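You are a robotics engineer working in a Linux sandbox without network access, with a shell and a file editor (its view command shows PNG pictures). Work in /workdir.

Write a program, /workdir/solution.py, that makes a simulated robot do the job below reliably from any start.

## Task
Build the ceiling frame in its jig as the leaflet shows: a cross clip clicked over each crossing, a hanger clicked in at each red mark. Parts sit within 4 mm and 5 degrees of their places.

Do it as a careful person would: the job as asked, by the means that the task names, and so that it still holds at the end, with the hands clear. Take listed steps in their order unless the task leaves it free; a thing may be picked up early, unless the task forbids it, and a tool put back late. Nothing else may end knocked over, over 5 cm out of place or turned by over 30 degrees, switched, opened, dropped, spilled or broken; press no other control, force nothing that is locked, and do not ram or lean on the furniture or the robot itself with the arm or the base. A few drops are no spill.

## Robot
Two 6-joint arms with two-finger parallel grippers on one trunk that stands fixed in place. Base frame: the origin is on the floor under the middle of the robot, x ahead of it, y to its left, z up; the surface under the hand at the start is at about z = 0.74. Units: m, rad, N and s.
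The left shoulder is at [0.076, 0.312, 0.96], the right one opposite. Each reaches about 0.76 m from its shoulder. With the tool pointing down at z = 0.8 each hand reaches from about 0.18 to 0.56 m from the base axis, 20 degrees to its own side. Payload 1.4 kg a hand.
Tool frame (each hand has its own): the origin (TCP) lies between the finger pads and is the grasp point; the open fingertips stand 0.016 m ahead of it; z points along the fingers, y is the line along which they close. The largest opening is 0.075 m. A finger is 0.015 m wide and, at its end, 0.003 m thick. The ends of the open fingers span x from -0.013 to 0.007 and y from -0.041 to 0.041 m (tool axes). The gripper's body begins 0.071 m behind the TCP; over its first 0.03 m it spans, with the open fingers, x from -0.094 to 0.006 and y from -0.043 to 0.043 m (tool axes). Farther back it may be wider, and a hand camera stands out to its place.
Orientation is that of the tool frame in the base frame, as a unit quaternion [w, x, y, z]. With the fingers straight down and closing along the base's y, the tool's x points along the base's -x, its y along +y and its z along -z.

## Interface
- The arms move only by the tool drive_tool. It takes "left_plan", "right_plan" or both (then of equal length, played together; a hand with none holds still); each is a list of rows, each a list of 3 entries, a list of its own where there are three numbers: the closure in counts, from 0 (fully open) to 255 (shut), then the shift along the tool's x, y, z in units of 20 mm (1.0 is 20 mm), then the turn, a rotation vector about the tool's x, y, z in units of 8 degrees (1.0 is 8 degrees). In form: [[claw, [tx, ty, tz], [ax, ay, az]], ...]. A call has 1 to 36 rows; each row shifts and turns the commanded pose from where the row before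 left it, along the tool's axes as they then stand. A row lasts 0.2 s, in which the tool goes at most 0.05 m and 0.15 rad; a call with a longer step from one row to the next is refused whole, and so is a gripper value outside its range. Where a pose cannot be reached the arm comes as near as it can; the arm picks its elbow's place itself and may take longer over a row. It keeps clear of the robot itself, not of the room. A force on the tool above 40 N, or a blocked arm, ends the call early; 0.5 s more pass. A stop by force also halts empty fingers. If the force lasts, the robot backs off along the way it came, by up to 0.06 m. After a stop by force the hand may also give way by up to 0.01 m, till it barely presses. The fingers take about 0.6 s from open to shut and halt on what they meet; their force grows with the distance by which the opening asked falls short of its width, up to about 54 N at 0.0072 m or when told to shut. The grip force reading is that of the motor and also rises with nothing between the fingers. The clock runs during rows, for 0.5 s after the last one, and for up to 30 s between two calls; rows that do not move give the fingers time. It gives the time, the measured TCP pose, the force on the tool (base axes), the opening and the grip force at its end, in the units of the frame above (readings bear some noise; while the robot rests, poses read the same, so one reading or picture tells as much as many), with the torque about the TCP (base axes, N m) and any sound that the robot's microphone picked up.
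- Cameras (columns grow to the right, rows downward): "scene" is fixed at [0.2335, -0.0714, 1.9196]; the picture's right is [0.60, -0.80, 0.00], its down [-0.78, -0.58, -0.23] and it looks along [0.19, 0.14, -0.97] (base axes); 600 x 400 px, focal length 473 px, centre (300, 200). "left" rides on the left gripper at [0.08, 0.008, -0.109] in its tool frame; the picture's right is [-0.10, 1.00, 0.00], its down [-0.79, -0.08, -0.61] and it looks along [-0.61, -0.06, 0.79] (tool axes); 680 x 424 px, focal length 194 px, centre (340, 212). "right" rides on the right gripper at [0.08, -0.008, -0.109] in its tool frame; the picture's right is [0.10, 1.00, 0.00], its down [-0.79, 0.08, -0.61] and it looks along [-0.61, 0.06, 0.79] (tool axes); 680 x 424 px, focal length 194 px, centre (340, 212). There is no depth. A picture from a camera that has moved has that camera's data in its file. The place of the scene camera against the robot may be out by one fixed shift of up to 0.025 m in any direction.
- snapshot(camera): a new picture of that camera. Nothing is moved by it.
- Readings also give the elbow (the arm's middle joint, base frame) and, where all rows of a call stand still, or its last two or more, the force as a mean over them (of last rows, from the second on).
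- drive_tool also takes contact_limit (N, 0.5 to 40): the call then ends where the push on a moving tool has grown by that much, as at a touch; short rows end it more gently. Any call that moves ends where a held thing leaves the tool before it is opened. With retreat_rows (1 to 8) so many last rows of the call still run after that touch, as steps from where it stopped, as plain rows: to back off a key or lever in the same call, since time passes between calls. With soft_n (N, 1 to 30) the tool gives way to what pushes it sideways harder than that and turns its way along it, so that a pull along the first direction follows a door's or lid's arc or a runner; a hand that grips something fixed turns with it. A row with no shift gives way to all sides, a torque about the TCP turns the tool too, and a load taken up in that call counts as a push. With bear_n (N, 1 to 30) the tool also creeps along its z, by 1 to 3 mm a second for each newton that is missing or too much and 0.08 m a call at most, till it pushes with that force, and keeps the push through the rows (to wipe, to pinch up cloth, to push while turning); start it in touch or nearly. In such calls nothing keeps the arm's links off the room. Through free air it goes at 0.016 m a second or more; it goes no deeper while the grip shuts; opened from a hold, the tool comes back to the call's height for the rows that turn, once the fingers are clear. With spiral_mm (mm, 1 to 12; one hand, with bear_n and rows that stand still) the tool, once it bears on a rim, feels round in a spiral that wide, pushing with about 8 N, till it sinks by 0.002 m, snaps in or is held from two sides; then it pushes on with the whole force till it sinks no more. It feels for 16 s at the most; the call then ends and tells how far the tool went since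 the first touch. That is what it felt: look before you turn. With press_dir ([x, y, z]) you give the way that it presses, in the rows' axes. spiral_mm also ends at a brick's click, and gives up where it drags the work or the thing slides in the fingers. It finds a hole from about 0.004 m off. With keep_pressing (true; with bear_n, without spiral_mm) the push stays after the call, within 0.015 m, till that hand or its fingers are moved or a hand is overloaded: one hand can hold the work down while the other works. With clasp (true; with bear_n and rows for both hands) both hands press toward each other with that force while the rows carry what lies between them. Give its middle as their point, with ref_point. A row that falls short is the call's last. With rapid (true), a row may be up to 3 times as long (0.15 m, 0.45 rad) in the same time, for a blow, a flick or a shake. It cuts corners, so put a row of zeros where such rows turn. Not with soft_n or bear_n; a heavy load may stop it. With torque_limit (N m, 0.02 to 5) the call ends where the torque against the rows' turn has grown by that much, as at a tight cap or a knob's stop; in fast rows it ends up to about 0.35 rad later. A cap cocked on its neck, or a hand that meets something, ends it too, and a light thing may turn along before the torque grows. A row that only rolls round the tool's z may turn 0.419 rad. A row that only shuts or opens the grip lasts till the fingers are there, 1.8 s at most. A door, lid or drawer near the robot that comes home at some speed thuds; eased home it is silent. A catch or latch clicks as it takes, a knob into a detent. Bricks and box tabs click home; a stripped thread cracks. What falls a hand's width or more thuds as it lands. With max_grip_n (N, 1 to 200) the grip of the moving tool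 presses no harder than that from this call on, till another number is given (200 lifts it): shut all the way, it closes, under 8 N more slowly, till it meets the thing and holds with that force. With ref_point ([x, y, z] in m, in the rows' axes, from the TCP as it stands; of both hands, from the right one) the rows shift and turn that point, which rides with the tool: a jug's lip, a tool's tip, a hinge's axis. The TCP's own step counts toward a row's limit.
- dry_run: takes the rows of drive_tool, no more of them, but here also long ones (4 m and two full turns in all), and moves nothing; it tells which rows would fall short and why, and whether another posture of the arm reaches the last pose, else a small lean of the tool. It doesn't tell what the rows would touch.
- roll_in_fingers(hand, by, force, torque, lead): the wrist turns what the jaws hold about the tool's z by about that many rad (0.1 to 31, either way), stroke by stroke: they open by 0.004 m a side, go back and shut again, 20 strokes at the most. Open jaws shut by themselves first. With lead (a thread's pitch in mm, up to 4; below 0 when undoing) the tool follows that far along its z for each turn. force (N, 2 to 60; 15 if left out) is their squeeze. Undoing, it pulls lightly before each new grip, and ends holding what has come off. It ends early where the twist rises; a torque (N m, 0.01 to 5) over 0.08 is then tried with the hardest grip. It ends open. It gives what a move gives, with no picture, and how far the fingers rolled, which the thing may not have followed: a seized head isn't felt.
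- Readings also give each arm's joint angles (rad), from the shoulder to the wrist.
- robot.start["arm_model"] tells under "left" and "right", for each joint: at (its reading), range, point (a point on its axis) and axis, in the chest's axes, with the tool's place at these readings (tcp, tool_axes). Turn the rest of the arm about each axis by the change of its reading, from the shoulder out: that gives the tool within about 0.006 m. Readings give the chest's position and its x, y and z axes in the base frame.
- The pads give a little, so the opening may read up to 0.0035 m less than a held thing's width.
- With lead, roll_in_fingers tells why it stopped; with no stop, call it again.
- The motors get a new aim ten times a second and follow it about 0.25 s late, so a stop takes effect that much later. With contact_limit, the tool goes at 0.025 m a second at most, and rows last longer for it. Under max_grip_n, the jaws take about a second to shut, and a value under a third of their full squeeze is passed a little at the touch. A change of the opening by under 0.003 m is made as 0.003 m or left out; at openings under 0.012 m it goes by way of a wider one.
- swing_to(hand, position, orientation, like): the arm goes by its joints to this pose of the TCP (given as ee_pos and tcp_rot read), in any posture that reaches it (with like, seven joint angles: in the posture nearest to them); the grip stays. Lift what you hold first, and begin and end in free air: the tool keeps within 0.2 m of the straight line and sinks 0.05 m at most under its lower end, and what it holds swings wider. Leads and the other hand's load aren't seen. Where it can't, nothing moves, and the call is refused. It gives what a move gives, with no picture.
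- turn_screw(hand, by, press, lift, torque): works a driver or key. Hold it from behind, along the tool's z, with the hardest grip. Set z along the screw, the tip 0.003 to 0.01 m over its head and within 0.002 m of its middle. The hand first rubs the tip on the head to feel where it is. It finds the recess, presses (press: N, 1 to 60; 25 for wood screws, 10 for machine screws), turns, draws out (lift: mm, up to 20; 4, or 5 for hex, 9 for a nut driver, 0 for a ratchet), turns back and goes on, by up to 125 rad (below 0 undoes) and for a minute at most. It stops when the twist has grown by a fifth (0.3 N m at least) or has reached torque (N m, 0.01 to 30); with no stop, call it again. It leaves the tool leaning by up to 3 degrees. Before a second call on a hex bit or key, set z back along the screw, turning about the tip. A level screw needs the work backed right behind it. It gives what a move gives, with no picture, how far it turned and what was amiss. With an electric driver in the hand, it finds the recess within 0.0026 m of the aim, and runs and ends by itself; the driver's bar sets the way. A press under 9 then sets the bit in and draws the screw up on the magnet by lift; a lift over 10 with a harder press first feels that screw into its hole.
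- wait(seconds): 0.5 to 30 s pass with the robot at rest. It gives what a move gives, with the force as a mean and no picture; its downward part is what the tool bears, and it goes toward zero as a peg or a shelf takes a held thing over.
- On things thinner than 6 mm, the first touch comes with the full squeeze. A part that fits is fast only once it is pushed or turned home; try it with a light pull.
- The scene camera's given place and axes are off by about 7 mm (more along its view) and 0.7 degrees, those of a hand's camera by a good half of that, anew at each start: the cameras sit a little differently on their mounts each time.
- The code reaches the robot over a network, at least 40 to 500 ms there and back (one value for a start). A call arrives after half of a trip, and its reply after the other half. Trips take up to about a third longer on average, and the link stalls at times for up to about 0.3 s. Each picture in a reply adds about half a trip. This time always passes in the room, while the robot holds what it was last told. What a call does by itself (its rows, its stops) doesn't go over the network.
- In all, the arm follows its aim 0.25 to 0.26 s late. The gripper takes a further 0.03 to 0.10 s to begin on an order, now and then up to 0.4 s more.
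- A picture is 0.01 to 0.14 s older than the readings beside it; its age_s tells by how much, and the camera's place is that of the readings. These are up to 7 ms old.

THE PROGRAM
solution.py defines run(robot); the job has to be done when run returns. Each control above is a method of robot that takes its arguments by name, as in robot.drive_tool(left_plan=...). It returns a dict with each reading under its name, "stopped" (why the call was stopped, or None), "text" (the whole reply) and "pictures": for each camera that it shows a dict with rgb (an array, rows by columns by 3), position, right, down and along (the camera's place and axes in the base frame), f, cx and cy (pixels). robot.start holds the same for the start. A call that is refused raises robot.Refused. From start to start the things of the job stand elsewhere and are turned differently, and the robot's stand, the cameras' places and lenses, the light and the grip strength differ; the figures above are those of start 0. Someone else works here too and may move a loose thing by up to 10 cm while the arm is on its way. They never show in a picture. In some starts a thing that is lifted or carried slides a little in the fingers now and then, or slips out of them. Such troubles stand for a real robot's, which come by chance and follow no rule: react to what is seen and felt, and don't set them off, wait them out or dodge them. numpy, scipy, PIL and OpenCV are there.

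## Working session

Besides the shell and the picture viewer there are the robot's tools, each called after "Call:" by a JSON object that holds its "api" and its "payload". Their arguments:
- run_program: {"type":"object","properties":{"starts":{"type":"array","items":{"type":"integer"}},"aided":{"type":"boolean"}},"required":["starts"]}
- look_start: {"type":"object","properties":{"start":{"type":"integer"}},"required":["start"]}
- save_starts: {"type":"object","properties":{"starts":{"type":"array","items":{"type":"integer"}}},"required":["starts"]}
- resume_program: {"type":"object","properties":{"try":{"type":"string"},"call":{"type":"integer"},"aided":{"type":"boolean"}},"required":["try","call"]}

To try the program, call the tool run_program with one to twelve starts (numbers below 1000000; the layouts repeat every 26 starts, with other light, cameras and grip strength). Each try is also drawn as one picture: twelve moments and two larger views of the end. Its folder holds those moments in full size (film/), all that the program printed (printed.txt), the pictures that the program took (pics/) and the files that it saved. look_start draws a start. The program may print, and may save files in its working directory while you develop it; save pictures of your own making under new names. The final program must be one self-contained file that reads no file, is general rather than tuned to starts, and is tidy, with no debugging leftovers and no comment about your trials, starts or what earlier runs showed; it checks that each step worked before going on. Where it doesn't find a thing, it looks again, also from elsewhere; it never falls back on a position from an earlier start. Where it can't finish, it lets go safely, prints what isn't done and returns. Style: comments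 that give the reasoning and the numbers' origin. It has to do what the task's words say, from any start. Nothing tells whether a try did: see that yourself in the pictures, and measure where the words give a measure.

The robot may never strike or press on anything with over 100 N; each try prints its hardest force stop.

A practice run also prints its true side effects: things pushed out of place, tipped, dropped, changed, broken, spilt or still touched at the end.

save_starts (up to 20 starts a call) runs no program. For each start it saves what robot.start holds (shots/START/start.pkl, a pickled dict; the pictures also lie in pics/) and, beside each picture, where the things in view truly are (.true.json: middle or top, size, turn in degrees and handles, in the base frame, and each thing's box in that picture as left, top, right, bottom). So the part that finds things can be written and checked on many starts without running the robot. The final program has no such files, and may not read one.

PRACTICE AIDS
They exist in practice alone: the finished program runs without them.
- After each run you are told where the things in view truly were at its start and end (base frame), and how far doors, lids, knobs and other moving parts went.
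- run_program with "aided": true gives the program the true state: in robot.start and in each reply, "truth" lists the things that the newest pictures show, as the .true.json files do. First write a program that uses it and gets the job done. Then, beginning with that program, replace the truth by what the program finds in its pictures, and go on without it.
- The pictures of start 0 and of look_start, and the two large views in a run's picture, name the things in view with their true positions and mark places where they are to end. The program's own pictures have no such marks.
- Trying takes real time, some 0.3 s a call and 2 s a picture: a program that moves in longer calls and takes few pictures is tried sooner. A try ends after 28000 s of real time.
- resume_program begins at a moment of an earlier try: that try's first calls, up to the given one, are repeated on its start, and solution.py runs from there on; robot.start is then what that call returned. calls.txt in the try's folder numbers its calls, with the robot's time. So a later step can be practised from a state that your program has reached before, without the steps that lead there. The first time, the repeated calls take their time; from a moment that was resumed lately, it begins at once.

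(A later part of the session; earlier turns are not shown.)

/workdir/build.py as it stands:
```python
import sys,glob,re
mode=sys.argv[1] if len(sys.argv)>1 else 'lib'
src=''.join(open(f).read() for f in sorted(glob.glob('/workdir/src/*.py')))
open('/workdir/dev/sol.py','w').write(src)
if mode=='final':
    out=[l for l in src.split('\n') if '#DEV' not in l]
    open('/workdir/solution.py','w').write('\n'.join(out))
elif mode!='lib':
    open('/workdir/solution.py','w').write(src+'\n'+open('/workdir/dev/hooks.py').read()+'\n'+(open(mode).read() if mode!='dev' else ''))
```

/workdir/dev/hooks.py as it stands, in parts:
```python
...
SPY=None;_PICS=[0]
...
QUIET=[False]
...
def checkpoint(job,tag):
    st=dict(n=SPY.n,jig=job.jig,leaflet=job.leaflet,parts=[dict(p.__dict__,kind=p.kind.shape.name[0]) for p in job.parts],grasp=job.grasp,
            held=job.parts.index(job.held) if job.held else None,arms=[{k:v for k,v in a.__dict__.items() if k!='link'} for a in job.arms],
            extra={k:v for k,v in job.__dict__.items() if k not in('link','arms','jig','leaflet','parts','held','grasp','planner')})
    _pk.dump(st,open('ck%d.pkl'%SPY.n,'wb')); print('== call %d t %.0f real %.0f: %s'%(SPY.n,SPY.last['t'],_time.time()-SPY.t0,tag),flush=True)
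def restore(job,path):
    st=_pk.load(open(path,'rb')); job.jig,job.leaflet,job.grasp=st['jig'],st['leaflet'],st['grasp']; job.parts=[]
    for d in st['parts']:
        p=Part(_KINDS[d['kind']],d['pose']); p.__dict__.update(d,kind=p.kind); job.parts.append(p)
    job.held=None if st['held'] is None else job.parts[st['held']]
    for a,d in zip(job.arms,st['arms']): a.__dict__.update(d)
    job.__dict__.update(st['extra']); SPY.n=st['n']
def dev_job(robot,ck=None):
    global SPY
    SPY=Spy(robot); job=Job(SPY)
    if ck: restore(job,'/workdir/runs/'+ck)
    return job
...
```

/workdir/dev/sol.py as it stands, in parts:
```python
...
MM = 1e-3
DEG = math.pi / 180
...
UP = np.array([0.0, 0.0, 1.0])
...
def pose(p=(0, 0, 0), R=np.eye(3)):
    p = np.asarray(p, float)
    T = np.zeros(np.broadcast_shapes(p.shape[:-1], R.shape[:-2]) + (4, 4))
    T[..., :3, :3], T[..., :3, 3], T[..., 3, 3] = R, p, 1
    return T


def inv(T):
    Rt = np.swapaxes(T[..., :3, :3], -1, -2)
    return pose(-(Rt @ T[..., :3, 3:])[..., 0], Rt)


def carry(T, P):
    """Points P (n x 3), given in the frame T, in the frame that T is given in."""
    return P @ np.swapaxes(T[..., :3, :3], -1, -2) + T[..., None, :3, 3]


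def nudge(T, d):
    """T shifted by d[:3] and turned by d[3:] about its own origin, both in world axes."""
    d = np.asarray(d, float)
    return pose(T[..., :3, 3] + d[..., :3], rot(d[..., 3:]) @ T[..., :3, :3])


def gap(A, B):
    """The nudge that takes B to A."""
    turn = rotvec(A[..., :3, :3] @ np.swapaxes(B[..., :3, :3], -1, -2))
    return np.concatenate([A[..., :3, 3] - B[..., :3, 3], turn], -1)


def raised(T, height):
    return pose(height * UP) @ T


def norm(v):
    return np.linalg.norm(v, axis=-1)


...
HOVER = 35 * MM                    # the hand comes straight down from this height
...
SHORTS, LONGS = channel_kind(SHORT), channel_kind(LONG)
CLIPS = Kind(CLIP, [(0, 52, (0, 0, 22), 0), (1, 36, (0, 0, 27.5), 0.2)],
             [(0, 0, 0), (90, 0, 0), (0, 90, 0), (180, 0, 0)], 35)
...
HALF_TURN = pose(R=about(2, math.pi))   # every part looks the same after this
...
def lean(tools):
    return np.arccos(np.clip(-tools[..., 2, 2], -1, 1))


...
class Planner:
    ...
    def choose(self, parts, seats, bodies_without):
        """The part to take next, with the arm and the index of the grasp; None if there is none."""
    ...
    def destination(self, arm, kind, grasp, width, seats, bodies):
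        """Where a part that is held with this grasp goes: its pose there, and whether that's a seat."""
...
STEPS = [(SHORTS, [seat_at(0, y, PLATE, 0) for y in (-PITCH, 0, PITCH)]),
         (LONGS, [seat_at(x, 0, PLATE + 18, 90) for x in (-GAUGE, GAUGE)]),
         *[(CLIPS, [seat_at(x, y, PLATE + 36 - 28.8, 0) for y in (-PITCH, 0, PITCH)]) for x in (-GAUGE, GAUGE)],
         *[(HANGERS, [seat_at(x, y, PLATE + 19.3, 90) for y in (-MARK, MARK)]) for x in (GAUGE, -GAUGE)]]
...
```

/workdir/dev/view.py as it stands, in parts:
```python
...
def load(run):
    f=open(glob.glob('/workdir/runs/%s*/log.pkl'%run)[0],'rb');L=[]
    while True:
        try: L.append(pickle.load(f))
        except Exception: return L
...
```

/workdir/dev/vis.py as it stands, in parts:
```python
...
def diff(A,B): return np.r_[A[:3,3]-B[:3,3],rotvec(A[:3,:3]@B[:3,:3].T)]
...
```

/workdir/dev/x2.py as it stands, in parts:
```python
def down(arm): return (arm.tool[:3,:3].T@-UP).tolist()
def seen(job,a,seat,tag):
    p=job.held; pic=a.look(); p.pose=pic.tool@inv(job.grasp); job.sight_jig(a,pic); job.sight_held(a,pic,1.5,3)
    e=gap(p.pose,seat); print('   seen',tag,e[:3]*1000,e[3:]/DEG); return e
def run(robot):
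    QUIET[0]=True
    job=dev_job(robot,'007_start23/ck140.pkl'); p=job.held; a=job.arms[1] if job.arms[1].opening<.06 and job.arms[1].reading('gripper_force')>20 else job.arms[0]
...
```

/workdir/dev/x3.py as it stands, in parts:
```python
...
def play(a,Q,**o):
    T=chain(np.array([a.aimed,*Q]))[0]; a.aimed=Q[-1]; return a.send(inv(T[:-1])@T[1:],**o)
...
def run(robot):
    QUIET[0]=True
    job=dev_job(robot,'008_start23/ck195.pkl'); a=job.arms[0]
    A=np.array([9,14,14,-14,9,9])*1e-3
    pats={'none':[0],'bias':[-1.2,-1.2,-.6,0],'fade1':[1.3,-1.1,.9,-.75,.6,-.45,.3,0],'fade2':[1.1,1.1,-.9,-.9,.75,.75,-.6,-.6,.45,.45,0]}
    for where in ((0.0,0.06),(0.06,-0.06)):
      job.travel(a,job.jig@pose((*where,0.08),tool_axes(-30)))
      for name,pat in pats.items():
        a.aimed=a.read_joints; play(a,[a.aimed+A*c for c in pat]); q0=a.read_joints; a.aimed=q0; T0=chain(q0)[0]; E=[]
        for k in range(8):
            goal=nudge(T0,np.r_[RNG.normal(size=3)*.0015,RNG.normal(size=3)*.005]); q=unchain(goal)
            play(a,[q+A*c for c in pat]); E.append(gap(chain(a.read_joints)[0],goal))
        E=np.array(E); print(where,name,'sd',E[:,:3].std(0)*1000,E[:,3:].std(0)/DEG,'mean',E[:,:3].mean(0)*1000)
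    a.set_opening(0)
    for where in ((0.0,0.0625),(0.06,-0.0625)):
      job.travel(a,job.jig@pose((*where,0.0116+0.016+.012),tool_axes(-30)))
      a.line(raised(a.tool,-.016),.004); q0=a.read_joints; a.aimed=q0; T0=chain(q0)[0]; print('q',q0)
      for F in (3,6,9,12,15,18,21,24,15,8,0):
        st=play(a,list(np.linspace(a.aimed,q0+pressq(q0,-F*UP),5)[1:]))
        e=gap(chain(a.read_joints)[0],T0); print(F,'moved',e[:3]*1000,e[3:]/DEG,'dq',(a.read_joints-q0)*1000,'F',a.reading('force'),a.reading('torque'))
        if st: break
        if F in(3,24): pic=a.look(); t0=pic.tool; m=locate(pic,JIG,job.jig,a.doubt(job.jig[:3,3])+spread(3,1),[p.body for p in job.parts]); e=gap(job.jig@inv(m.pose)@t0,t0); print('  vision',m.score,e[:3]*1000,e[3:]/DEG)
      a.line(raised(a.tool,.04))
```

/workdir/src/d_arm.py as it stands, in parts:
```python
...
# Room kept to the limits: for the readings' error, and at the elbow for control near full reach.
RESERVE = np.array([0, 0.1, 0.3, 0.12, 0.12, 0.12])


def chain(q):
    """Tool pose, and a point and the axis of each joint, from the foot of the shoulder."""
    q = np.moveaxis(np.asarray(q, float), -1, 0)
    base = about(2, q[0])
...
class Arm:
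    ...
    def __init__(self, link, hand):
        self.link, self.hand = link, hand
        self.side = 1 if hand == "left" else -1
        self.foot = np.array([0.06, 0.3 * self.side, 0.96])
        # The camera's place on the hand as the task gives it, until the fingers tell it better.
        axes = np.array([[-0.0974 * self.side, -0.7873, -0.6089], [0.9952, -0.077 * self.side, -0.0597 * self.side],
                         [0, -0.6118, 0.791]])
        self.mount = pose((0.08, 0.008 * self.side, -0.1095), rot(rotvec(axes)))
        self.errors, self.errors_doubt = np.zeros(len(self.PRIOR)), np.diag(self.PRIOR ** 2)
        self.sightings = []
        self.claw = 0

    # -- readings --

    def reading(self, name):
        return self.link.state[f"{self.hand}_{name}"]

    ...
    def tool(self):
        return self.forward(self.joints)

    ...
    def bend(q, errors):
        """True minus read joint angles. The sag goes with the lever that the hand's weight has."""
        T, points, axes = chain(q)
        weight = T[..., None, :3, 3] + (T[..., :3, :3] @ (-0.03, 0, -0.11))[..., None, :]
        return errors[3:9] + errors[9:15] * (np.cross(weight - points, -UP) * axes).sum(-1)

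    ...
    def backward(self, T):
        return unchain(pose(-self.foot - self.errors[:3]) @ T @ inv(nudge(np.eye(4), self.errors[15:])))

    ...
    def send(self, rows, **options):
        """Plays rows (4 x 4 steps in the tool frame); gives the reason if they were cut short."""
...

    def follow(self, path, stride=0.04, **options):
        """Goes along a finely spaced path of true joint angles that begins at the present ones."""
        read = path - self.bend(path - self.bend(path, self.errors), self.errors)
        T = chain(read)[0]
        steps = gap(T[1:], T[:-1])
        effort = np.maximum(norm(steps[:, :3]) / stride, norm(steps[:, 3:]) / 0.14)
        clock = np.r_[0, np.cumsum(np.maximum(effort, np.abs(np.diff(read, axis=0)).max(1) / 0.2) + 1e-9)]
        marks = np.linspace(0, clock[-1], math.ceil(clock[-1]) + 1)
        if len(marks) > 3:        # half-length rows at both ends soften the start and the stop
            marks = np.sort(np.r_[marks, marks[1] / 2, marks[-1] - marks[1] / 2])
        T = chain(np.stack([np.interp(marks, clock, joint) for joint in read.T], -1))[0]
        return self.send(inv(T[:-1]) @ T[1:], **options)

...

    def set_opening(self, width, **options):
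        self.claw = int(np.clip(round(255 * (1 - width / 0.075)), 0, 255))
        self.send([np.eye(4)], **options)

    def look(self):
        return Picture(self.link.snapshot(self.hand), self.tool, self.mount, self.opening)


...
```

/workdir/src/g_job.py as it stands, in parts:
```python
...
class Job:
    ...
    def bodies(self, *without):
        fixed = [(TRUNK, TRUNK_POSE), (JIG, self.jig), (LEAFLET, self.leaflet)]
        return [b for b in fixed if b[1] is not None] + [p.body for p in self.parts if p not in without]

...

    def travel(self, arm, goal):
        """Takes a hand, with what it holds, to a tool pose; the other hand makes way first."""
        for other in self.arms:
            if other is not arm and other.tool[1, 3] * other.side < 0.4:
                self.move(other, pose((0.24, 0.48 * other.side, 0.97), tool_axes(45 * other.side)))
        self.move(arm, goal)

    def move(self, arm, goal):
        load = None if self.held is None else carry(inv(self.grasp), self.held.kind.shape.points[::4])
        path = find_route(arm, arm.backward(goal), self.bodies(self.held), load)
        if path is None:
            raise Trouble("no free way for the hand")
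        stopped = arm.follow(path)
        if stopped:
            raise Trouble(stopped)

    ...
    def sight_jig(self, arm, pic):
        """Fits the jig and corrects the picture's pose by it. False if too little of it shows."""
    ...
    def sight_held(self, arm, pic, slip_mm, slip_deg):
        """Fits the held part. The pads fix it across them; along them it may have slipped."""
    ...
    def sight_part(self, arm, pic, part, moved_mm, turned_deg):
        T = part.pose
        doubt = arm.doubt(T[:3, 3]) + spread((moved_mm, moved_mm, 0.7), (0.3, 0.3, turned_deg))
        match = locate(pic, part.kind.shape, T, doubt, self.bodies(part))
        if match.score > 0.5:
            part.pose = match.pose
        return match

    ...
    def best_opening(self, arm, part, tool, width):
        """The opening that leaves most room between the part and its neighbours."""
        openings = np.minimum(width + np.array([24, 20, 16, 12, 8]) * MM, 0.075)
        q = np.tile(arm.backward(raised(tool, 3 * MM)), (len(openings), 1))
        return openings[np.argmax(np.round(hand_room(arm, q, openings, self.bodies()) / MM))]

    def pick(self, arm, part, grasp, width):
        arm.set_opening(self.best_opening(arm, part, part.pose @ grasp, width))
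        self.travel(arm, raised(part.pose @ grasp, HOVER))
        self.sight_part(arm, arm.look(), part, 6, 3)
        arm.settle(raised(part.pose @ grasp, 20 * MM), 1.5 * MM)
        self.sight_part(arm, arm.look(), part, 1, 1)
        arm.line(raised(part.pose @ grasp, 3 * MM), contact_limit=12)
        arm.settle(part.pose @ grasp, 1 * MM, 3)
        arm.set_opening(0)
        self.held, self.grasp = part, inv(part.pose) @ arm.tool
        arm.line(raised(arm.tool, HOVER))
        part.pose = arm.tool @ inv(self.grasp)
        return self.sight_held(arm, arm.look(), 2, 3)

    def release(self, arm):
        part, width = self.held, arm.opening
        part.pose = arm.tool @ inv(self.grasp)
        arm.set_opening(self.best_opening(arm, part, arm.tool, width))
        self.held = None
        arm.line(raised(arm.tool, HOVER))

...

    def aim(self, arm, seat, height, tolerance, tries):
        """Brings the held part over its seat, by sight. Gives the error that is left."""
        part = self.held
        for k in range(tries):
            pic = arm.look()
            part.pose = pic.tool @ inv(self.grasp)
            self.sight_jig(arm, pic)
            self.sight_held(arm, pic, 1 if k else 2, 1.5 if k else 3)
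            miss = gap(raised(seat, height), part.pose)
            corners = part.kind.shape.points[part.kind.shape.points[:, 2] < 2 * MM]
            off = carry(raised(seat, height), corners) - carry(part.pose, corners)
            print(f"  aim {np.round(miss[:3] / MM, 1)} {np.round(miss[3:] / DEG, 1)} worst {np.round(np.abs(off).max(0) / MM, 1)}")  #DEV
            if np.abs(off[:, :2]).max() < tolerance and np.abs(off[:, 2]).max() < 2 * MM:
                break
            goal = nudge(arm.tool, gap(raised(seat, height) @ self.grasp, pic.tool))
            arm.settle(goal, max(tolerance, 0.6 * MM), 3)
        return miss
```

```bash
cd /workdir; python - <<'E'
import re
s=open('src/d_arm.py').read()
s=s.replace('''RESERVE = np.array([0, 0.1, 0.3, 0.12, 0.12, 0.12])
''','''RESERVE = np.array([0, 0.1, 0.3, 0.12, 0.12, 0.12])
# Each joint is a spring towards its aim (N m / rad, from the force read while pressing on a top).
STIFFNESS = np.array([80, 80, 80, 10, 10, 10])
# Friction holds a joint up to 7 to 11 mrad off its aim. A fading shiver of that size centres it.
SHIVER = np.outer([1.3, -1.1, 0.9, -0.75, 0.6, -0.45, 0.3, 0], [9, 14, 14, -14, 9, 9]) * 1e-3
''')
s=s.replace('''        self.claw = 0

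''','''        self.claw = 0
        self.aim = self.read_joints   # the readings that the joints would come to without friction

''',1)
a=s.index('    def follow(self'); b=s.index('    def set_opening')
s=s[:a]+'''    def play(self, aims, **options):
        """Aims the joints at these readings, one in each row."""
        T = chain(np.array([self.aim, *aims]))[0]
        stopped = self.send(inv(T[:-1]) @ T[1:], **options)
        self.aim = self.read_joints if stopped else aims[-1]
        return stopped

    def as_read(self, q):
        return q - self.bend(q - self.bend(q, self.errors), self.errors)

    def paced(self, aims, stride):
        """Rows along a finely spaced path of aims, within the limits of a row."""
        aims = np.array([self.aim, *aims])
        T = chain(aims)[0]
        steps = gap(T[1:], T[:-1])
        effort = np.maximum(norm(steps[:, :3]) / stride, norm(steps[:, 3:]) / 0.14)
        clock = np.r_[0, np.cumsum(np.maximum(effort, np.abs(np.diff(aims, axis=0)).max(1) / 0.2) + 1e-9)]
        marks = np.linspace(0, clock[-1], math.ceil(clock[-1]) + 1)
        if len(marks) > 3:        # half-length rows at both ends soften the start and the stop
            marks = np.sort(np.r_[marks, marks[1] / 2, marks[-1] - marks[1] / 2])
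        return np.stack([np.interp(marks[1:], clock, joint) for joint in aims.T], -1)

    def follow(self, path, stride=0.04, shiver=False, **options):
        """Goes along a finely spaced path of true joint angles.

        Where the hand is after a shiver in free air, it is without friction; what it is still
        off then comes from its weight, and is made up for from there on."""
        aims = self.paced(self.as_read(path), stride)
        stopped = self.play(np.r_[aims, aims[-1] + SHIVER] if shiver else aims, **options)
        if shiver:
            self.aim = self.read_joints
        return stopped

    def line(self, goal, stride=0.02, **options):
        """Goes straight to a true tool pose."""
        tools = nudge(self.tool, np.outer(np.linspace(0, 1, 9)[1:], gap(goal, self.tool)))
        return self.follow(self.backward(tools), stride, **options)

    def settle(self, goal, tolerance=1 * MM, tries=2):
        for _ in range(tries):
            self.line(goal, shiver=True)
            miss = gap(goal, self.tool)
            if norm(miss[:3]) < tolerance and norm(miss[3:]) * 0.12 < tolerance:
                break

    def bearing(self, tools, spot, force):
        """Aims that make the hand, held at these poses, push with a force at a spot (tool frame).

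        Aiming the hand beyond what it touches would tilt it and drag it outward by a centimetre.
        Instead each joint's spring is wound up by just the torque that this force puts on it."""
        read = self.as_read(self.backward(tools))
        T, points, axes = chain(read)
        torque = (np.cross(carry(T, spot[None]) - points, np.asarray(force)[..., None, :]) * axes).sum(-1)
        return read + torque / STIFFNESS

'''+s[b:]
open('src/d_arm.py','w').write(s)
s=open('src/g_job.py').read()
s=s.replace("def travel(self, arm, goal):","def travel(self, arm, goal, shiver=False):").replace("        self.move(arm, goal)\n\n    def move(self, arm, goal):","        self.move(arm, goal, shiver)\n\n    def move(self, arm, goal, shiver=False):").replace("arm.follow(path)","arm.follow(path, shiver=shiver)")
a=s.index('    def pick(self'); b=s.index('    def release')
s=s[:a]+'''    def pick(self, arm, part, grasp, width):
        arm.set_opening(self.best_opening(arm, part, part.pose @ grasp, width))
        self.travel(arm, raised(part.pose @ grasp, HOVER), shiver=True)
        self.sight_part(arm, arm.look(), part, 6, 3)
        arm.settle(raised(part.pose @ grasp, 20 * MM), 1.5 * MM)
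        self.sight_part(arm, arm.look(), part, 1, 1)
        arm.settle(part.pose @ grasp, 1.2 * MM)
        arm.set_opening(0)
        self.held, self.grasp = part, inv(part.pose) @ arm.tool
        arm.line(raised(arm.tool, HOVER))
        part.pose = arm.tool @ inv(self.grasp)
        return self.sight_held(arm, arm.look(), 2, 3)

'''+s[b:]
a=s.index('    def aim(self')
s=s[:a]+'''    def sight_both(self, arm, slip_mm, slip_deg):
        """Looks at the held part and the jig. Gives the tool's true pose."""
        pic = arm.look()
        self.held.pose = pic.tool @ inv(self.grasp)
        self.sight_jig(arm, pic)
        self.sight_held(arm, pic, slip_mm, slip_deg)
        return pic.tool

    def line_up(self, arm, place):
        """Brings the held part to a pose by sight. Gives what has to be added to true tool poses
        nearby (on their left) so that the arm's model takes the hand there."""
        corners = self.held.kind.shape.points[self.held.kind.shape.points[:, 2] < 2 * MM]
        for k in range(4):
            seen = self.sight_both(arm, 1 if k else 2, 1.5 if k else 3)
            fix = arm.tool @ inv(seen)
            off = np.abs(carry(place, corners) - carry(self.held.pose, corners)).max()
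            print(f"  aim {np.round(gap(self.held.pose, place) / np.repeat([MM, DEG], 3), 1)} worst {off / MM:.1f}")  #DEV
            if off < 2.5 * MM or k == 3:
                return fix
            arm.settle(fix @ place @ self.grasp, 1.5 * MM)
'''
open('src/g_job.py','w').write(s)
s=open('dev/hooks.py').read()
s=s.replace("    for a,d in zip(job.arms,st['arms']): a.__dict__.update(d)","    for a,d in zip(job.arms,st['arms']): a.__dict__.update(d)")
s+='''def seen(job,a,seat,tag):
    job.sight_both(a,1.5,3); e=gap(job.held.pose,seat); print('   seen',tag,e[:3]*1000,e[3:]/DEG); return e
def holder(job): return max(job.arms,key=lambda a:a.reading('gripper_force'))
def nearest_seat(job,p): return min((job.jig@s@h for k,ss in STEPS if k is p.kind for s in ss for h in(np.eye(4),HALF_TURN)),key=lambda S:norm(gap(S,p.pose)*[1,1,1,.05,.05,.05]))
'''
open('dev/hooks.py','w').write(s)
E
cat > dev/x4.py <<'E'
def sweep(job,a,seat,fix,entry,lead,dip,F=2.):
    """lead: direction (seat frame), dip: how much lower the leading edges are"""
    sh=job.held.kind.shape; size=(sh.hi-sh.lo)[:2]; lead=np.array(lead,float); dip=np.array(dip,float)
    tilt=np.array([-lead[1]*dip[1]/size[1],lead[0]*dip[0]/size[0],0])
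    #        along  height tilt  yaw   down side
    keys=np.array([[-3, 3, 1, 0,0,0],[-3,3,1,0,0,0],[-3,0,1,0,.5,0],[-3,-2,1,0,1,0],[-3,-3,1,0,1,0],[-1.5,-3,1,0,1,.3],[0,-3,1,0,1,.6],[1,-3,1,0,1,1],[2,-4,1,0,1,1],[2,-4,1,0,1,1],
      [1,-5,.6,1,1,1],[1,-5,.3,1,1,.7],[0,-6,0,-1,1,.3],[0,-6,0,-1,1,0],[0,-6,0,1,1,0],[0,-6,0,1,1,0],[0,-6,0,-.5,1,0],[0,-6,0,0,1,0]])
    yaw=min(2*DEG,.006/size[0]*2*.5)
    d=np.c_[np.outer(keys[:,0]*MM,lead),entry+keys[:,1]*MM,np.outer(keys[:,2],tilt[:2]),keys[:,3]*yaw]
    tools=fix@seat@nudge(np.eye(4),d)@job.grasp
    force=np.outer(keys[:,4],-F*UP)+np.outer(keys[:,5],seat[:3,:2]@lead*.7)
    a.play(a.bearing(tools,inv(job.grasp)[:3,3],force))
def push(job,a,seat,fix,z,F,n=3):
    aims=a.bearing(fix@raised(seat,z)@job.grasp,inv(job.grasp)[:3,3],-F*UP)
    return a.play(np.linspace(a.aim,aims,n+1)[1:])
def st(job,a,seat,fix,tag):
    e=gap(inv(fix)@a.tool@inv(job.grasp),seat); print('  ',tag,'[%d]'%SPY.n,np.round(e[:3]*1000,1),np.round(e[3:]/DEG,1),'F',a.reading('force'),a.reading('torque'),a.opening); return e
def run(robot):
    QUIET[0]=True
    job=dev_job(robot,'008_start23/ck195.pkl'); pl=Planner(job.arms,job.jig)
    p=min((p for p in job.parts if p.kind is SHORTS),key=lambda p:p.pose[1,3]); p.pose=pose((.006,0,.005))@p.seat; p.seat=None
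    for kind,seats in STEPS[:3]:
        seats=[job.jig@s for s in seats]; seats=[s for s in seats if not any(q.seat is not None and norm(q.seat[:3,3]-s[:3,3])<.005 for q in job.parts)]
        while seats:
            cost,p,a,g=pl.choose([p for p in job.parts if p.kind is kind and p.seat is None],seats,job.bodies)
            m=job.pick(a,p,kind.grasps[g],kind.widths[g]); print('picked',a.hand,m.score,a.opening,'grasp off',gap(job.grasp,kind.grasps[g])/np.repeat([MM,DEG],3))
            seat,final=pl.destination(a,kind,job.grasp,kind.widths[g],seats,job.bodies(p))
            H=.018 if kind is not CLIPS else .036
            job.travel(a,raised(seat@job.grasp,H+.005),shiver=True)
            fix=job.line_up(a,raised(seat,H))
            if kind is CLIPS: checkpoint(job,'clip aimed'); return
            for k in range(3):
                sweep(job,a,seat,fix,.010,(1,1) if k%2 else (-1,-1),(.004,.003)); st(job,a,seat,fix,'swept')
                push(job,a,seat,fix,0,3); st(job,a,seat,fix,'pushed'); e=seen(job,a,seat,'')
                if k==2 or (k and e[2]<.0015): break
                a.line(fix@raised(seat,H)@job.grasp,shiver=True); fix=job.line_up(a,raised(seat,H))
            push(job,a,seat,fix,0,0); job.release(a)
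            p.seat=seat; p.pose=seat; seats=[s for s in seats if norm(s[:3,3]-seat[:3,3])>.01]; checkpoint(job,'placed')
E
python build.py dev/x4.py
```

```text
(no output)
```

Call:
{"api": "resume_program", "payload": {"try": "008_start23", "call": 195}}

```text
start 23: the program ran to its end; ended at 459 s after 115 calls; force stops 0; side effects: cf clip2 is still touched; picture: runs/010_start23/film.png
truly, at the start (base frame, m): short ceiling channel middle [0.362, 0.318, 0.749], turned 1.0 degrees; short ceiling channel middle [0.566, 0.396, 0.749], turned -178.0 degrees; short ceiling channel middle [0.346, 0.536, 0.749], turned 90.0 degrees; long ceiling channel middle [0.389, -0.179, 0.749], turned 0.0 degrees; long ceiling channel middle [0.423, -0.276, 0.749], turned 1.0 degrees; gold cross clip middle [0.59, 0.269, 0.755], turned -175.0 degrees; gold cross clip middle [0.581, 0.194, 0.755], turned 102.0 degrees; gold cross clip middle [0.586, 0.116, 0.755], turned -173.0 degrees; gold cross clip middle [0.596, 0.042, 0.755], turned 30.0 degrees; gold cross clip middle [0.594, -0.078, 0.755], turned -9.0 degrees; gold cross clip middle [0.615, -0.18, 0.755], turned 102.0 degrees; ceiling hanger middle [0.272, -0.421, 0.753], turned -135.0 degrees; ceiling hanger middle [0.341, -0.41, 0.753], turned -110.0 degrees; ceiling hanger middle [0.419, -0.386, 0.753], turned -85.0 degrees; ceiling hanger middle [0.515, -0.457, 0.753], turned -98.0 degrees
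truly, at the end (base frame, m): short ceiling channel middle [0.385, 0.075, 0.761], turned 0.0 degrees; short ceiling channel middle [0.386, 0.199, 0.761], turned -180.0 degrees; short ceiling channel middle [0.386, -0.05, 0.761], turned 0.0 degrees; long ceiling channel middle [0.325, 0.075, 0.779], turned 90.0 degrees; long ceiling channel middle [0.445, 0.076, 0.779], turned 90.0 degrees; gold cross clip middle [0.59, 0.269, 0.755], turned -175.0 degrees; gold cross clip middle [0.326, -0.046, 0.813], turned -1.0 degrees; gold cross clip middle [0.586, 0.116, 0.755], turned -173.0 degrees; gold cross clip middle [0.596, 0.042, 0.755], turned 30.0 degrees; gold cross clip middle [0.594, -0.078, 0.755], turned -9.0 degrees; gold cross clip middle [0.615, -0.18, 0.755], turned 102.0 degrees; ceiling hanger middle [0.272, -0.421, 0.753], turned -135.0 degrees; ceiling hanger middle [0.341, -0.41, 0.753], turned -110.0 degrees; ceiling hanger middle [0.419, -0.386, 0.753], turned -85.0 degrees; ceiling hanger middle [0.515, -0.457, 0.753], turned -98.0 degrees
swept [215] [-1.7  0.5  0.5] [-0.2  0.2 -0.1] F [-0.5, -1.1, 0.7] [-0.03, -0.02, -0.01] 0.0466
   pushed [216] [-1.7  0.6 -0.3] [-0.1  0.1 -0.1] F [-1.0, -1.4, 3.2] [-0.12, -0.25, 0.05] 0.0466
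   seen  [-0.71  0.27  0.35] [-0.25 -0.07 -0.2 ]
== call 220 t 292 real 73: placed
picked right 0.7657232162013301 0.0467 grasp off [-0.72  0.11 -1.13  0.09  0.15  0.07]
  aim [-0.2 -2.  -3.   0.1  0.4 -0.1] worst 3.4
  aim [-1.8 -0.6 -1.9 -0.2  0.3  0.2] worst 2.7
  aim [ 1.9 -0.4  1.3  0.1  0.2  0. ] worst 2.0
   swept [240] [-0.7  1.6  0.3] [0.4 0.6 0.2] F [0.8, 2.4, 0.3] [0.02, -0.03, -0.01] 0.0467
   pushed [241] [-0.7  1.8 -0.2] [0.4 0.3 0.2] F [1.0, 2.3, 2.1] [-0.09, 0.12, 0.0] 0.0467
   seen  [ 0.17  0.86 -0.23] [ 0.09  0.2  -0.04]
  aim [ 0.1  1.9  2.2  0.2 -0.   0.1] worst 2.7
  aim [-0.9  1.2 -1.2 -0.1 -0.1 -0. ] worst 1.5
   swept [248] [-1.8 -5.1  5. ] [-1.4 -0.  -0.4] F [-2.8, -3.0, 0.8] [-0.25, 0.05, -0.06] 0.0467
   pushed [249] [-1.3 -5.   4.9] [-1.1  0.1 -0.5] F [-0.5, 1.2, 2.8] [-0.21, 0.06, -0.06] 0.0467
   seen  [-2.23 -5.46  5.62] [-1.91 -0.08 -0.55]
  aim [-0.4 -1.9 -1.4 -0.3  0.1  0. ] worst 2.2
   swept [253] [-0.2  1.   0.4] [0.2 0.7 0. ] F [0.1, 0.6, -0.4] [0.12, 0.01, 0.05] 0.0467
   pushed [254] [-0.3  1.5 -0.1] [0.3 0.5 0. ] F [0.7, 1.1, 1.6] [0.28, -0.06, 0.01] 0.0467
   seen  [ 0.46  0.65 -0.19] [ 0.11  0.39 -0.14]
== call 258 t 362 real 222: placed
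picked right 0.7950395115700035 0.0467 grasp off [-0.73  0.04  0.19  0.19  0.1   0.05]
  aim [-2.2 -4.5 -3.  -0.9  0.7  0.1] worst 6.1
  aim [-1.3 -1.7 -5.7 -0.2  0.4 -0.2] worst 6.6
  aim [-1.6 -0.8 -2.3 -0.2  0.   0.1] worst 2.8
  aim [-0.  -2.2 -5.6 -0.5  0.3  0.1] worst 7.3
   swept [280] [-0.4 -0.6  0.9] [-0.3  0.2 -0.1] F [0.5, 1.0, -1.6] [0.0, 0.01, 0.03] 0.0467
   pushed [281] [-0.9  0.2 -1.1] [0.1 0.4 0.1] F [2.1, 3.3, 1.0] [-0.21, 0.07, -0.02] 0.0467
   seen  [-0.69  0.02 -0.59] [ 0.11  0.11 -0.01]
  aim [ 1.3  0.7  6.2  0.4 -0.2 -0. ] worst 7.6
  aim [-0.3 -2.1  0.5 -0.2  0.2 -0.2] worst 2.2
   swept [288] [-0.4 -0.9  3.9] [-0.2  0.2 -0.1] F [0.8, 0.6, -0.4] [-0.05, 0.01, 0.05] 0.0467
   pushed [289] [-0.8 -1.6 -0.9] [-0.2  0.1 -0.1] F [-0.4, -1.4, 2.1] [-0.11, 0.05, 0.04] 0.0467
   seen  [-0.85 -0.66 -0.25] [ 0.07 -0.2  -0.04]
== call 293 t 423 real 339: placed
picked left 0.7325701225020838 0.0512 grasp off [ 0.17 -1.62  1.15  0.47 -0.45  0.67]
  aim [ 2.2 -1.   5.   0.2 -1.   0.2] worst 5.5
  aim [ 1.   0.5 -1.1  0.2  0.2 -0. ] worst 1.3
== call 310 t 459 real 387: clip aimed
```

```bash
cd /workdir; cat runs/010*/printed.txt | head -30
```

```text
picked left 0.869470466912146 0.0466 grasp off [ 1.32  0.09 -0.36  0.13  0.28 -0.1 ]
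  aim [-2.9  0.6  2.   0.5  0.3 -0.2] worst 3.0
  aim [-0.3 -0.2  0.6  0.1  0.1 -0. ] worst 0.9
   swept [210] [-1.3  0.7  0.3] [ 0.3 -0.1  0.2] F [-0.2, -0.5, 1.0] [-0.01, -0.08, 0.01] 0.0466
   pushed [211] [-1.5  0.6 -0. ] [ 0.3 -0.1  0.2] F [0.9, -0.3, 3.3] [-0.02, -0.01, -0.01] 0.0466
   seen  [-1.32  0.13  0.68] [ 0.23 -0.1   0.18]
  aim [ 0.2  0.8 -0.8  0.2 -0.   0.1] worst 1.0
   swept [215] [-1.7  0.5  0.5] [-0.2  0.2 -0.1] F [-0.5, -1.1, 0.7] [-0.03, -0.02, -0.01] 0.0466
   pushed [216] [-1.7  0.6 -0.3] [-0.1  0.1 -0.1] F [-1.0, -1.4, 3.2] [-0.12, -0.25, 0.05] 0.0466
   seen  [-0.71  0.27  0.35] [-0.25 -0.07 -0.2 ]
== call 220 t 292 real 73: placed
picked right 0.7657232162013301 0.0467 grasp off [-0.72  0.11 -1.13  0.09  0.15  0.07]
  aim [-0.2 -2.  -3.   0.1  0.4 -0.1] worst 3.4
  aim [-1.8 -0.6 -1.9 -0.2  0.3  0.2] worst 2.7
  aim [ 1.9 -0.4  1.3  0.1  0.2  0. ] worst 2.0
   swept [240] [-0.7  1.6  0.3] [0.4 0.6 0.2] F [0.8, 2.4, 0.3] [0.02, -0.03, -0.01] 0.0467
   pushed [241] [-0.7  1.8 -0.2] [0.4 0.3 0.2] F [1.0, 2.3, 2.1] [-0.09, 0.12, 0.0] 0.0467
   seen  [ 0.17  0.86 -0.23] [ 0.09  0.2  -0.04]
  aim [ 0.1  1.9  2.2  0.2 -0.   0.1] worst 2.7
  aim [-0.9  1.2 -1.2 -0.1 -0.1 -0. ] worst 1.5
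   swept [248] [-1.8 -5.1  5. ] [-1.4 -0.  -0.4] F [-2.8, -3.0, 0.8] [-0.25, 0.05, -0.06] 0.0467
   pushed [249] [-1.3 -5.   4.9] [-1.1  0.1 -0.5] F [-0.5, 1.2, 2.8] [-0.21, 0.06, -0.06] 0.0467
   seen  [-2.23 -5.46  5.62] [-1.91 -0.08 -0.55]
  aim [-0.4 -1.9 -1.4 -0.3  0.1  0. ] worst 2.2
   swept [253] [-0.2  1.   0.4] [0.2 0.7 0. ] F [0.1, 0.6, -0.4] [0.12, 0.01, 0.05] 0.0467
   pushed [254] [-0.3  1.5 -0.1] [0.3 0.5 0. ] F [0.7, 1.1, 1.6] [0.28, -0.06, 0.01] 0.0467
   seen  [ 0.46  0.65 -0.19] [ 0.11  0.39 -0.14]
== call 258 t 362 real 222: placed
picked right 0.7950395115700035 0.0467 grasp off [-0.73  0.04  0.19  0.19  0.1   0.05]
  aim [-2.2 -4.5 -3.  -0.9  0.7  0.1] worst 6.1
```

```bash
cd /workdir; sed -n '1,/^def run/p' dev/x4.py | head -n -1 > dev/xcommon.py; (cat dev/xcommon.py; cat <<'E'
def run(robot):
    QUIET[0]=True
    job=dev_job(robot,'010_start23/ck310.pkl'); a=holder(job); p=job.held; seat=nearest_seat(job,p)
    fix=job.line_up(a,raised(seat,.036)); print('lean',lean(a.tool)/DEG, 'close axis',a.tool[:3,1])
    for z in (.030,.026,.022,.018,.014,.011,.009):
        push(job,a,seat,fix,z,1); st(job,a,seat,fix,'z %.0f'%(z*1000))
    seen(job,a,seat,'')
    for F in (2,4,6,9,12,15,18,22,26,30):
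        e=gap(inv(fix)@a.tool@inv(job.grasp),seat)
        push(job,a,seat,fix,max(0,e[2]),F); e=st(job,a,seat,fix,'F %.0f'%F)
        if F in(6,15,30): seen(job,a,seat,'')
    push(job,a,seat,fix,0,0,5); seen(job,a,seat,'relaxed'); checkpoint(job,'pressed')
    push(job,a,seat,fix,0,-4,5);  st(job,a,seat,fix,'pull');seen(job,a,seat,'pull')
E
) > dev/x5.py; python build.py dev/x5.py
```

```text
(no output)
```

Call:
{"api": "resume_program", "payload": {"try": "010_start23", "call": 310}}

```text
start 23: the program ran to its end; ended at 479 s after 29 calls; force stops 0; side effects: cf clip2 is still touched; picture: runs/011_start23/film.png
truly, at the start (base frame, m): short ceiling channel middle [0.362, 0.318, 0.749], turned 1.0 degrees; short ceiling channel middle [0.566, 0.396, 0.749], turned -178.0 degrees; short ceiling channel middle [0.346, 0.536, 0.749], turned 90.0 degrees; long ceiling channel middle [0.389, -0.179, 0.749], turned 0.0 degrees; long ceiling channel middle [0.423, -0.276, 0.749], turned 1.0 degrees; gold cross clip middle [0.59, 0.269, 0.755], turned -175.0 degrees; gold cross clip middle [0.581, 0.194, 0.755], turned 102.0 degrees; gold cross clip middle [0.586, 0.116, 0.755], turned -173.0 degrees; gold cross clip middle [0.596, 0.042, 0.755], turned 30.0 degrees; gold cross clip middle [0.594, -0.078, 0.755], turned -9.0 degrees; gold cross clip middle [0.615, -0.18, 0.755], turned 102.0 degrees; ceiling hanger middle [0.272, -0.421, 0.753], turned -135.0 degrees; ceiling hanger middle [0.341, -0.41, 0.753], turned -110.0 degrees; ceiling hanger middle [0.419, -0.386, 0.753], turned -85.0 degrees; ceiling hanger middle [0.515, -0.457, 0.753], turned -98.0 degrees
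truly, at the end (base frame, m): short ceiling channel middle [0.385, 0.075, 0.761], turned 0.0 degrees; short ceiling channel middle [0.386, 0.199, 0.761], turned -180.0 degrees; short ceiling channel middle [0.385, -0.049, 0.761], turned 0.0 degrees; long ceiling channel middle [0.389, -0.175, 0.749], turned 3.0 degrees; long ceiling channel middle [0.423, -0.276, 0.749], turned 1.0 degrees; gold cross clip middle [0.59, 0.269, 0.755], turned -175.0 degrees; gold cross clip middle [0.335, -0.052, 0.792], turned 1.0 degrees; gold cross clip middle [0.586, 0.116, 0.755], turned -173.0 degrees; gold cross clip middle [0.596, 0.042, 0.755], turned 30.0 degrees; gold cross clip middle [0.594, -0.078, 0.755], turned -9.0 degrees; gold cross clip middle [0.615, -0.18, 0.755], turned 102.0 degrees; ceiling hanger middle [0.272, -0.421, 0.753], turned -135.0 degrees; ceiling hanger middle [0.341, -0.41, 0.753], turned -110.0 degrees; ceiling hanger middle [0.419, -0.386, 0.753], turned -85.0 degrees; ceiling hanger middle [0.515, -0.457, 0.753], turned -98.0 degrees; leaflet middle [0.769, 0.075, 0.873], turned -90.0 degrees
  aim [-2.7  1.5  0.3 -0.1  0.7  0.3] worst 2.7
  aim [ 0.9  0.4  1.3  0.3 -0.   0.5] worst 1.4
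lean 14.23924898592826 close axis [ 1.   -0.04  0.  ]
   z 30 [315] [-1.1  1.5 29.7] [0.4 0.2 0.1] F [-0.9, 0.6, 1.1] [0.03, 0.0, -0.01] 0.0509
   z 26 [316] [-0.8  2.1 25.1] [0.5 0.1 0.2] F [-0.1, -0.2, 0.8] [-0.02, 0.01, 0.01] 0.0509
   z 22 [317] [-1.   1.2 20.9] [0.5 0.3 0.1] F [-0.2, 1.1, 0.1] [0.04, 0.01, 0.0] 0.0509
   z 18 [318] [-0.8  0.4 17.2] [0.5 0.2 0. ] F [0.2, 0.5, 0.5] [0.02, -0.05, 0.02] 0.0509
   z 14 [319] [-0.7  0.8 13.8] [0.4 0.2 0.1] F [0.5, 0.2, 0.6] [0.03, 0.02, 0.01] 0.0509
   z 11 [320] [-0.9  0.8 10.4] [0.4 0.2 0.1] F [-0.4, 0.4, 0.6] [0.05, 0.03, -0.01] 0.0509
   z 9 [321] [-0.9  1.3  8.7] [0.4 0.2 0.1] F [-0.1, -0.6, 0.3] [0.0, -0.03, 0.01] 0.0509
   seen  [-0.99  0.71  8.73] [-1.48  0.47 -0.08]
   F 2 [323] [-1.7  1.6  5.7] [0.1 0.5 0.2] F [-2.0, 2.6, -0.2] [-0.01, -0.07, 0.0] 0.0509
   F 4 [324] [-1.9  1.6  5.3] [0.4 0.6 0.2] F [-1.4, 1.8, 3.4] [0.03, -0.07, 0.02] 0.0509
   F 6 [325] [-1.   2.3  5.1] [0.4 0.4 0.3] F [0.1, -0.8, 4.9] [0.12, -0.06, 0.03] 0.0509
   seen  [-1.26  1.95  5.51] [1.02 0.47 0.21]
   F 9 [327] [-1.6  2.3  4.2] [0.8 0.3 0.3] F [0.9, -1.1, 11.0] [0.19, 0.2, -0.04] 0.0509
   F 12 [328] [-1.9  2.6  4. ] [0.6 0.4 0.3] F [1.8, -1.9, 14.1] [0.25, 0.3, 0.0] 0.0509
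   F 15 [329] [-2.6  2.8  3.3] [0.5 0.5 0.1] F [1.4, -1.6, 15.1] [0.19, 0.19, 0.02] 0.0509
   seen  [-1.4   2.94  5.69] [ 0.65  0.25 -0.19]
   F 18 [331] [-3.1  3.5  3.3] [ 0.7  0.5 -0.2] F [1.6, -1.3, 18.8] [0.3, 0.26, -0.03] 0.0509
   F 22 [332] [-3.5  4.8  2. ] [ 1.   0.6 -0. ] F [0.8, -1.8, 22.4] [0.3, 0.18, -0.01] 0.0509
   F 26 [333] [-4.6  6.4  0.3] [1.4 0.9 0. ] F [0.4, -2.3, 25.6] [0.38, 0.19, -0.01] 0.0509
   F 30 [334] [-5.8  4.9 -6.7] [ 1.6  1.  -0.2] F [0.5, -4.0, 25.6] [0.47, 0.21, 0.01] 0.0514
   seen  [-6.45  8.69 -2.36] [13.99  1.12 -0.19]
   seen relaxed [-2.25 -6.17  2.86] [-8.6   0.65 -0.07]
== call 337 t 477 real 93: pressed
   pull [338] [  8.3 -11.1  14.1] [-3.  -1.4  0.2] F [-1.5, 1.1, 0.3] [-0.02, -0.01, 0.0] 0.0509
   seen pull [  9.73 -10.76  17.56] [-7.18 -1.42  0.05]
```

View /workdir/runs/011_start23/film.png

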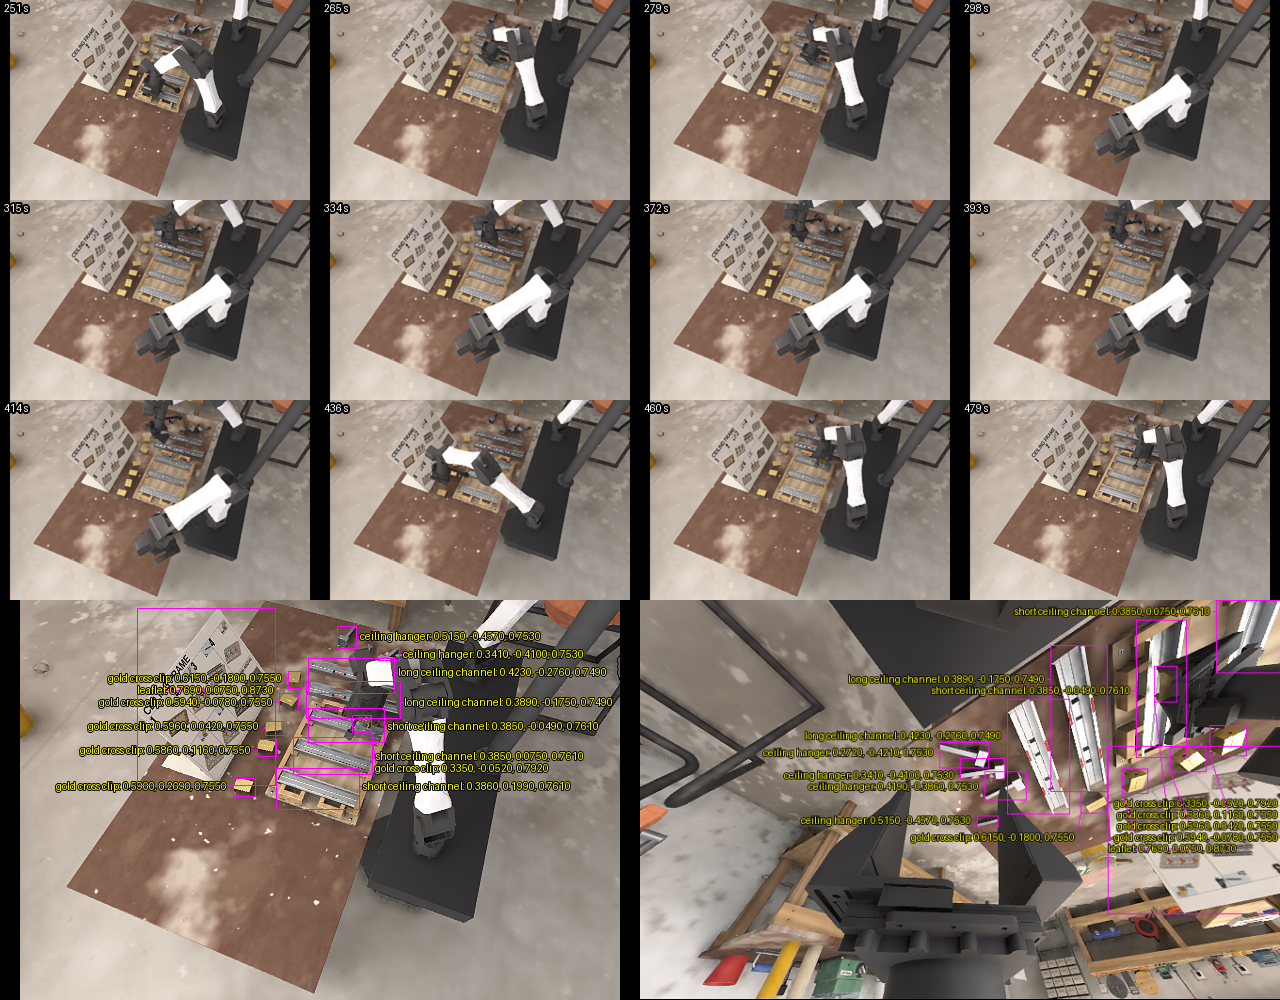

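```bash
cd /workdir; wc -l runs/01[01]*/calls.txt; paste runs/010*/calls.txt runs/011*/calls.txt | sed -n '138,142p;194,198p;218,236p;256,262p;308,312p' | cut -c1-200
```

```text
  310 runs/010_start23/calls.txt
  339 runs/011_start23/calls.txt
  649 total
138 147.3 s drive_tool	138 147.3 s drive_tool
139 148.1 s drive_tool	139 148.1 s drive_tool
140 148.2 s snapshot	140 148.2 s snapshot
141 149.1 s drive_tool	141 149.1 s drive_tool
142 150.0 s drive_tool	142 150.0 s drive_tool
194 250.8 s drive_tool	194 250.8 s drive_tool
195 251.9 s drive_tool	195 251.9 s drive_tool
196 252.9 s drive_tool	196 252.9 s drive_tool
197 257.2 s drive_tool	197 257.2 s drive_tool
198 257.3 s snapshot	198 257.3 s snapshot
218 289.8 s drive_tool	218 289.8 s drive_tool
219 290.8 s drive_tool	219 290.8 s drive_tool
220 291.8 s drive_tool	220 291.8 s drive_tool
221 293.0 s drive_tool	221 293.0 s drive_tool
222 297.9 s drive_tool	222 297.9 s drive_tool
223 302.3 s drive_tool	223 302.3 s drive_tool
224 302.4 s snapshot	224 302.4 s snapshot
225 305.1 s drive_tool	225 305.1 s drive_tool
226 305.2 s snapshot	226 305.2 s snapshot
227 307.8 s drive_tool	227 307.8 s drive_tool
228 310.3 s drive_tool	228 310.3 s drive_tool
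229 311.8 s drive_tool	229 311.8 s drive_tool
230 312.8 s drive_tool	230 312.8 s drive_tool
231 312.9 s snapshot	231 312.9 s snapshot
232 318.5 s drive_tool	232 314.8 s drive_tool
233 318.6 s snapshot	233 314.9 s snapshot
234 321.3 s drive_tool	234 317.6 s drive_tool
235 323.8 s drive_tool	235 320.0 s drive_tool
236 323.9 s snapshot	236 320.1 s snapshot
256 359.4 s drive_tool	256 355.5 s drive_tool
257 360.4 s drive_tool	257 356.7 s drive_tool
258 361.5 s drive_tool	258 357.7 s drive_tool
259 362.4 s drive_tool	259 358.7 s drive_tool
260 367.7 s drive_tool	260 361.4 s drive_tool
261 367.8 s snapshot	261 361.5 s snapshot
262 370.5 s drive_tool	262 362.6 s drive_tool
308 456.6 s drive_tool	308 444.9 s drive_tool
309 459.0 s drive_tool	309 447.3 s drive_tool
310 459.1 s snapshot	310 447.4 s snapshot
	311 447.6 s snapshot
	312 450.2 s drive_tool
```

```bash
cd /workdir/dev; python - <<'E'
from view import *
L=load('010'); print([(r[1],r[2]) for r in L if r[0]=='pic'][-8:])
L=load('011'); print([(r[1],r[2]) for r in L if r[0]=='pic'])
E
python view.py 011 311r:270,150,430,270 326r:270,150,430,270 330r:270,150,430,270 339r:270,150,430,270
```

```text
[(284, 'right'), (287, 'right'), (290, 'right'), (297, 'left'), (300, 'left'), (305, 'left'), (307, 'left'), (310, 'left')]
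[(311, 'left'), (314, 'left'), (322, 'left'), (326, 'left'), (330, 'left'), (335, 'left'), (337, 'left'), (339, 'left')]
```

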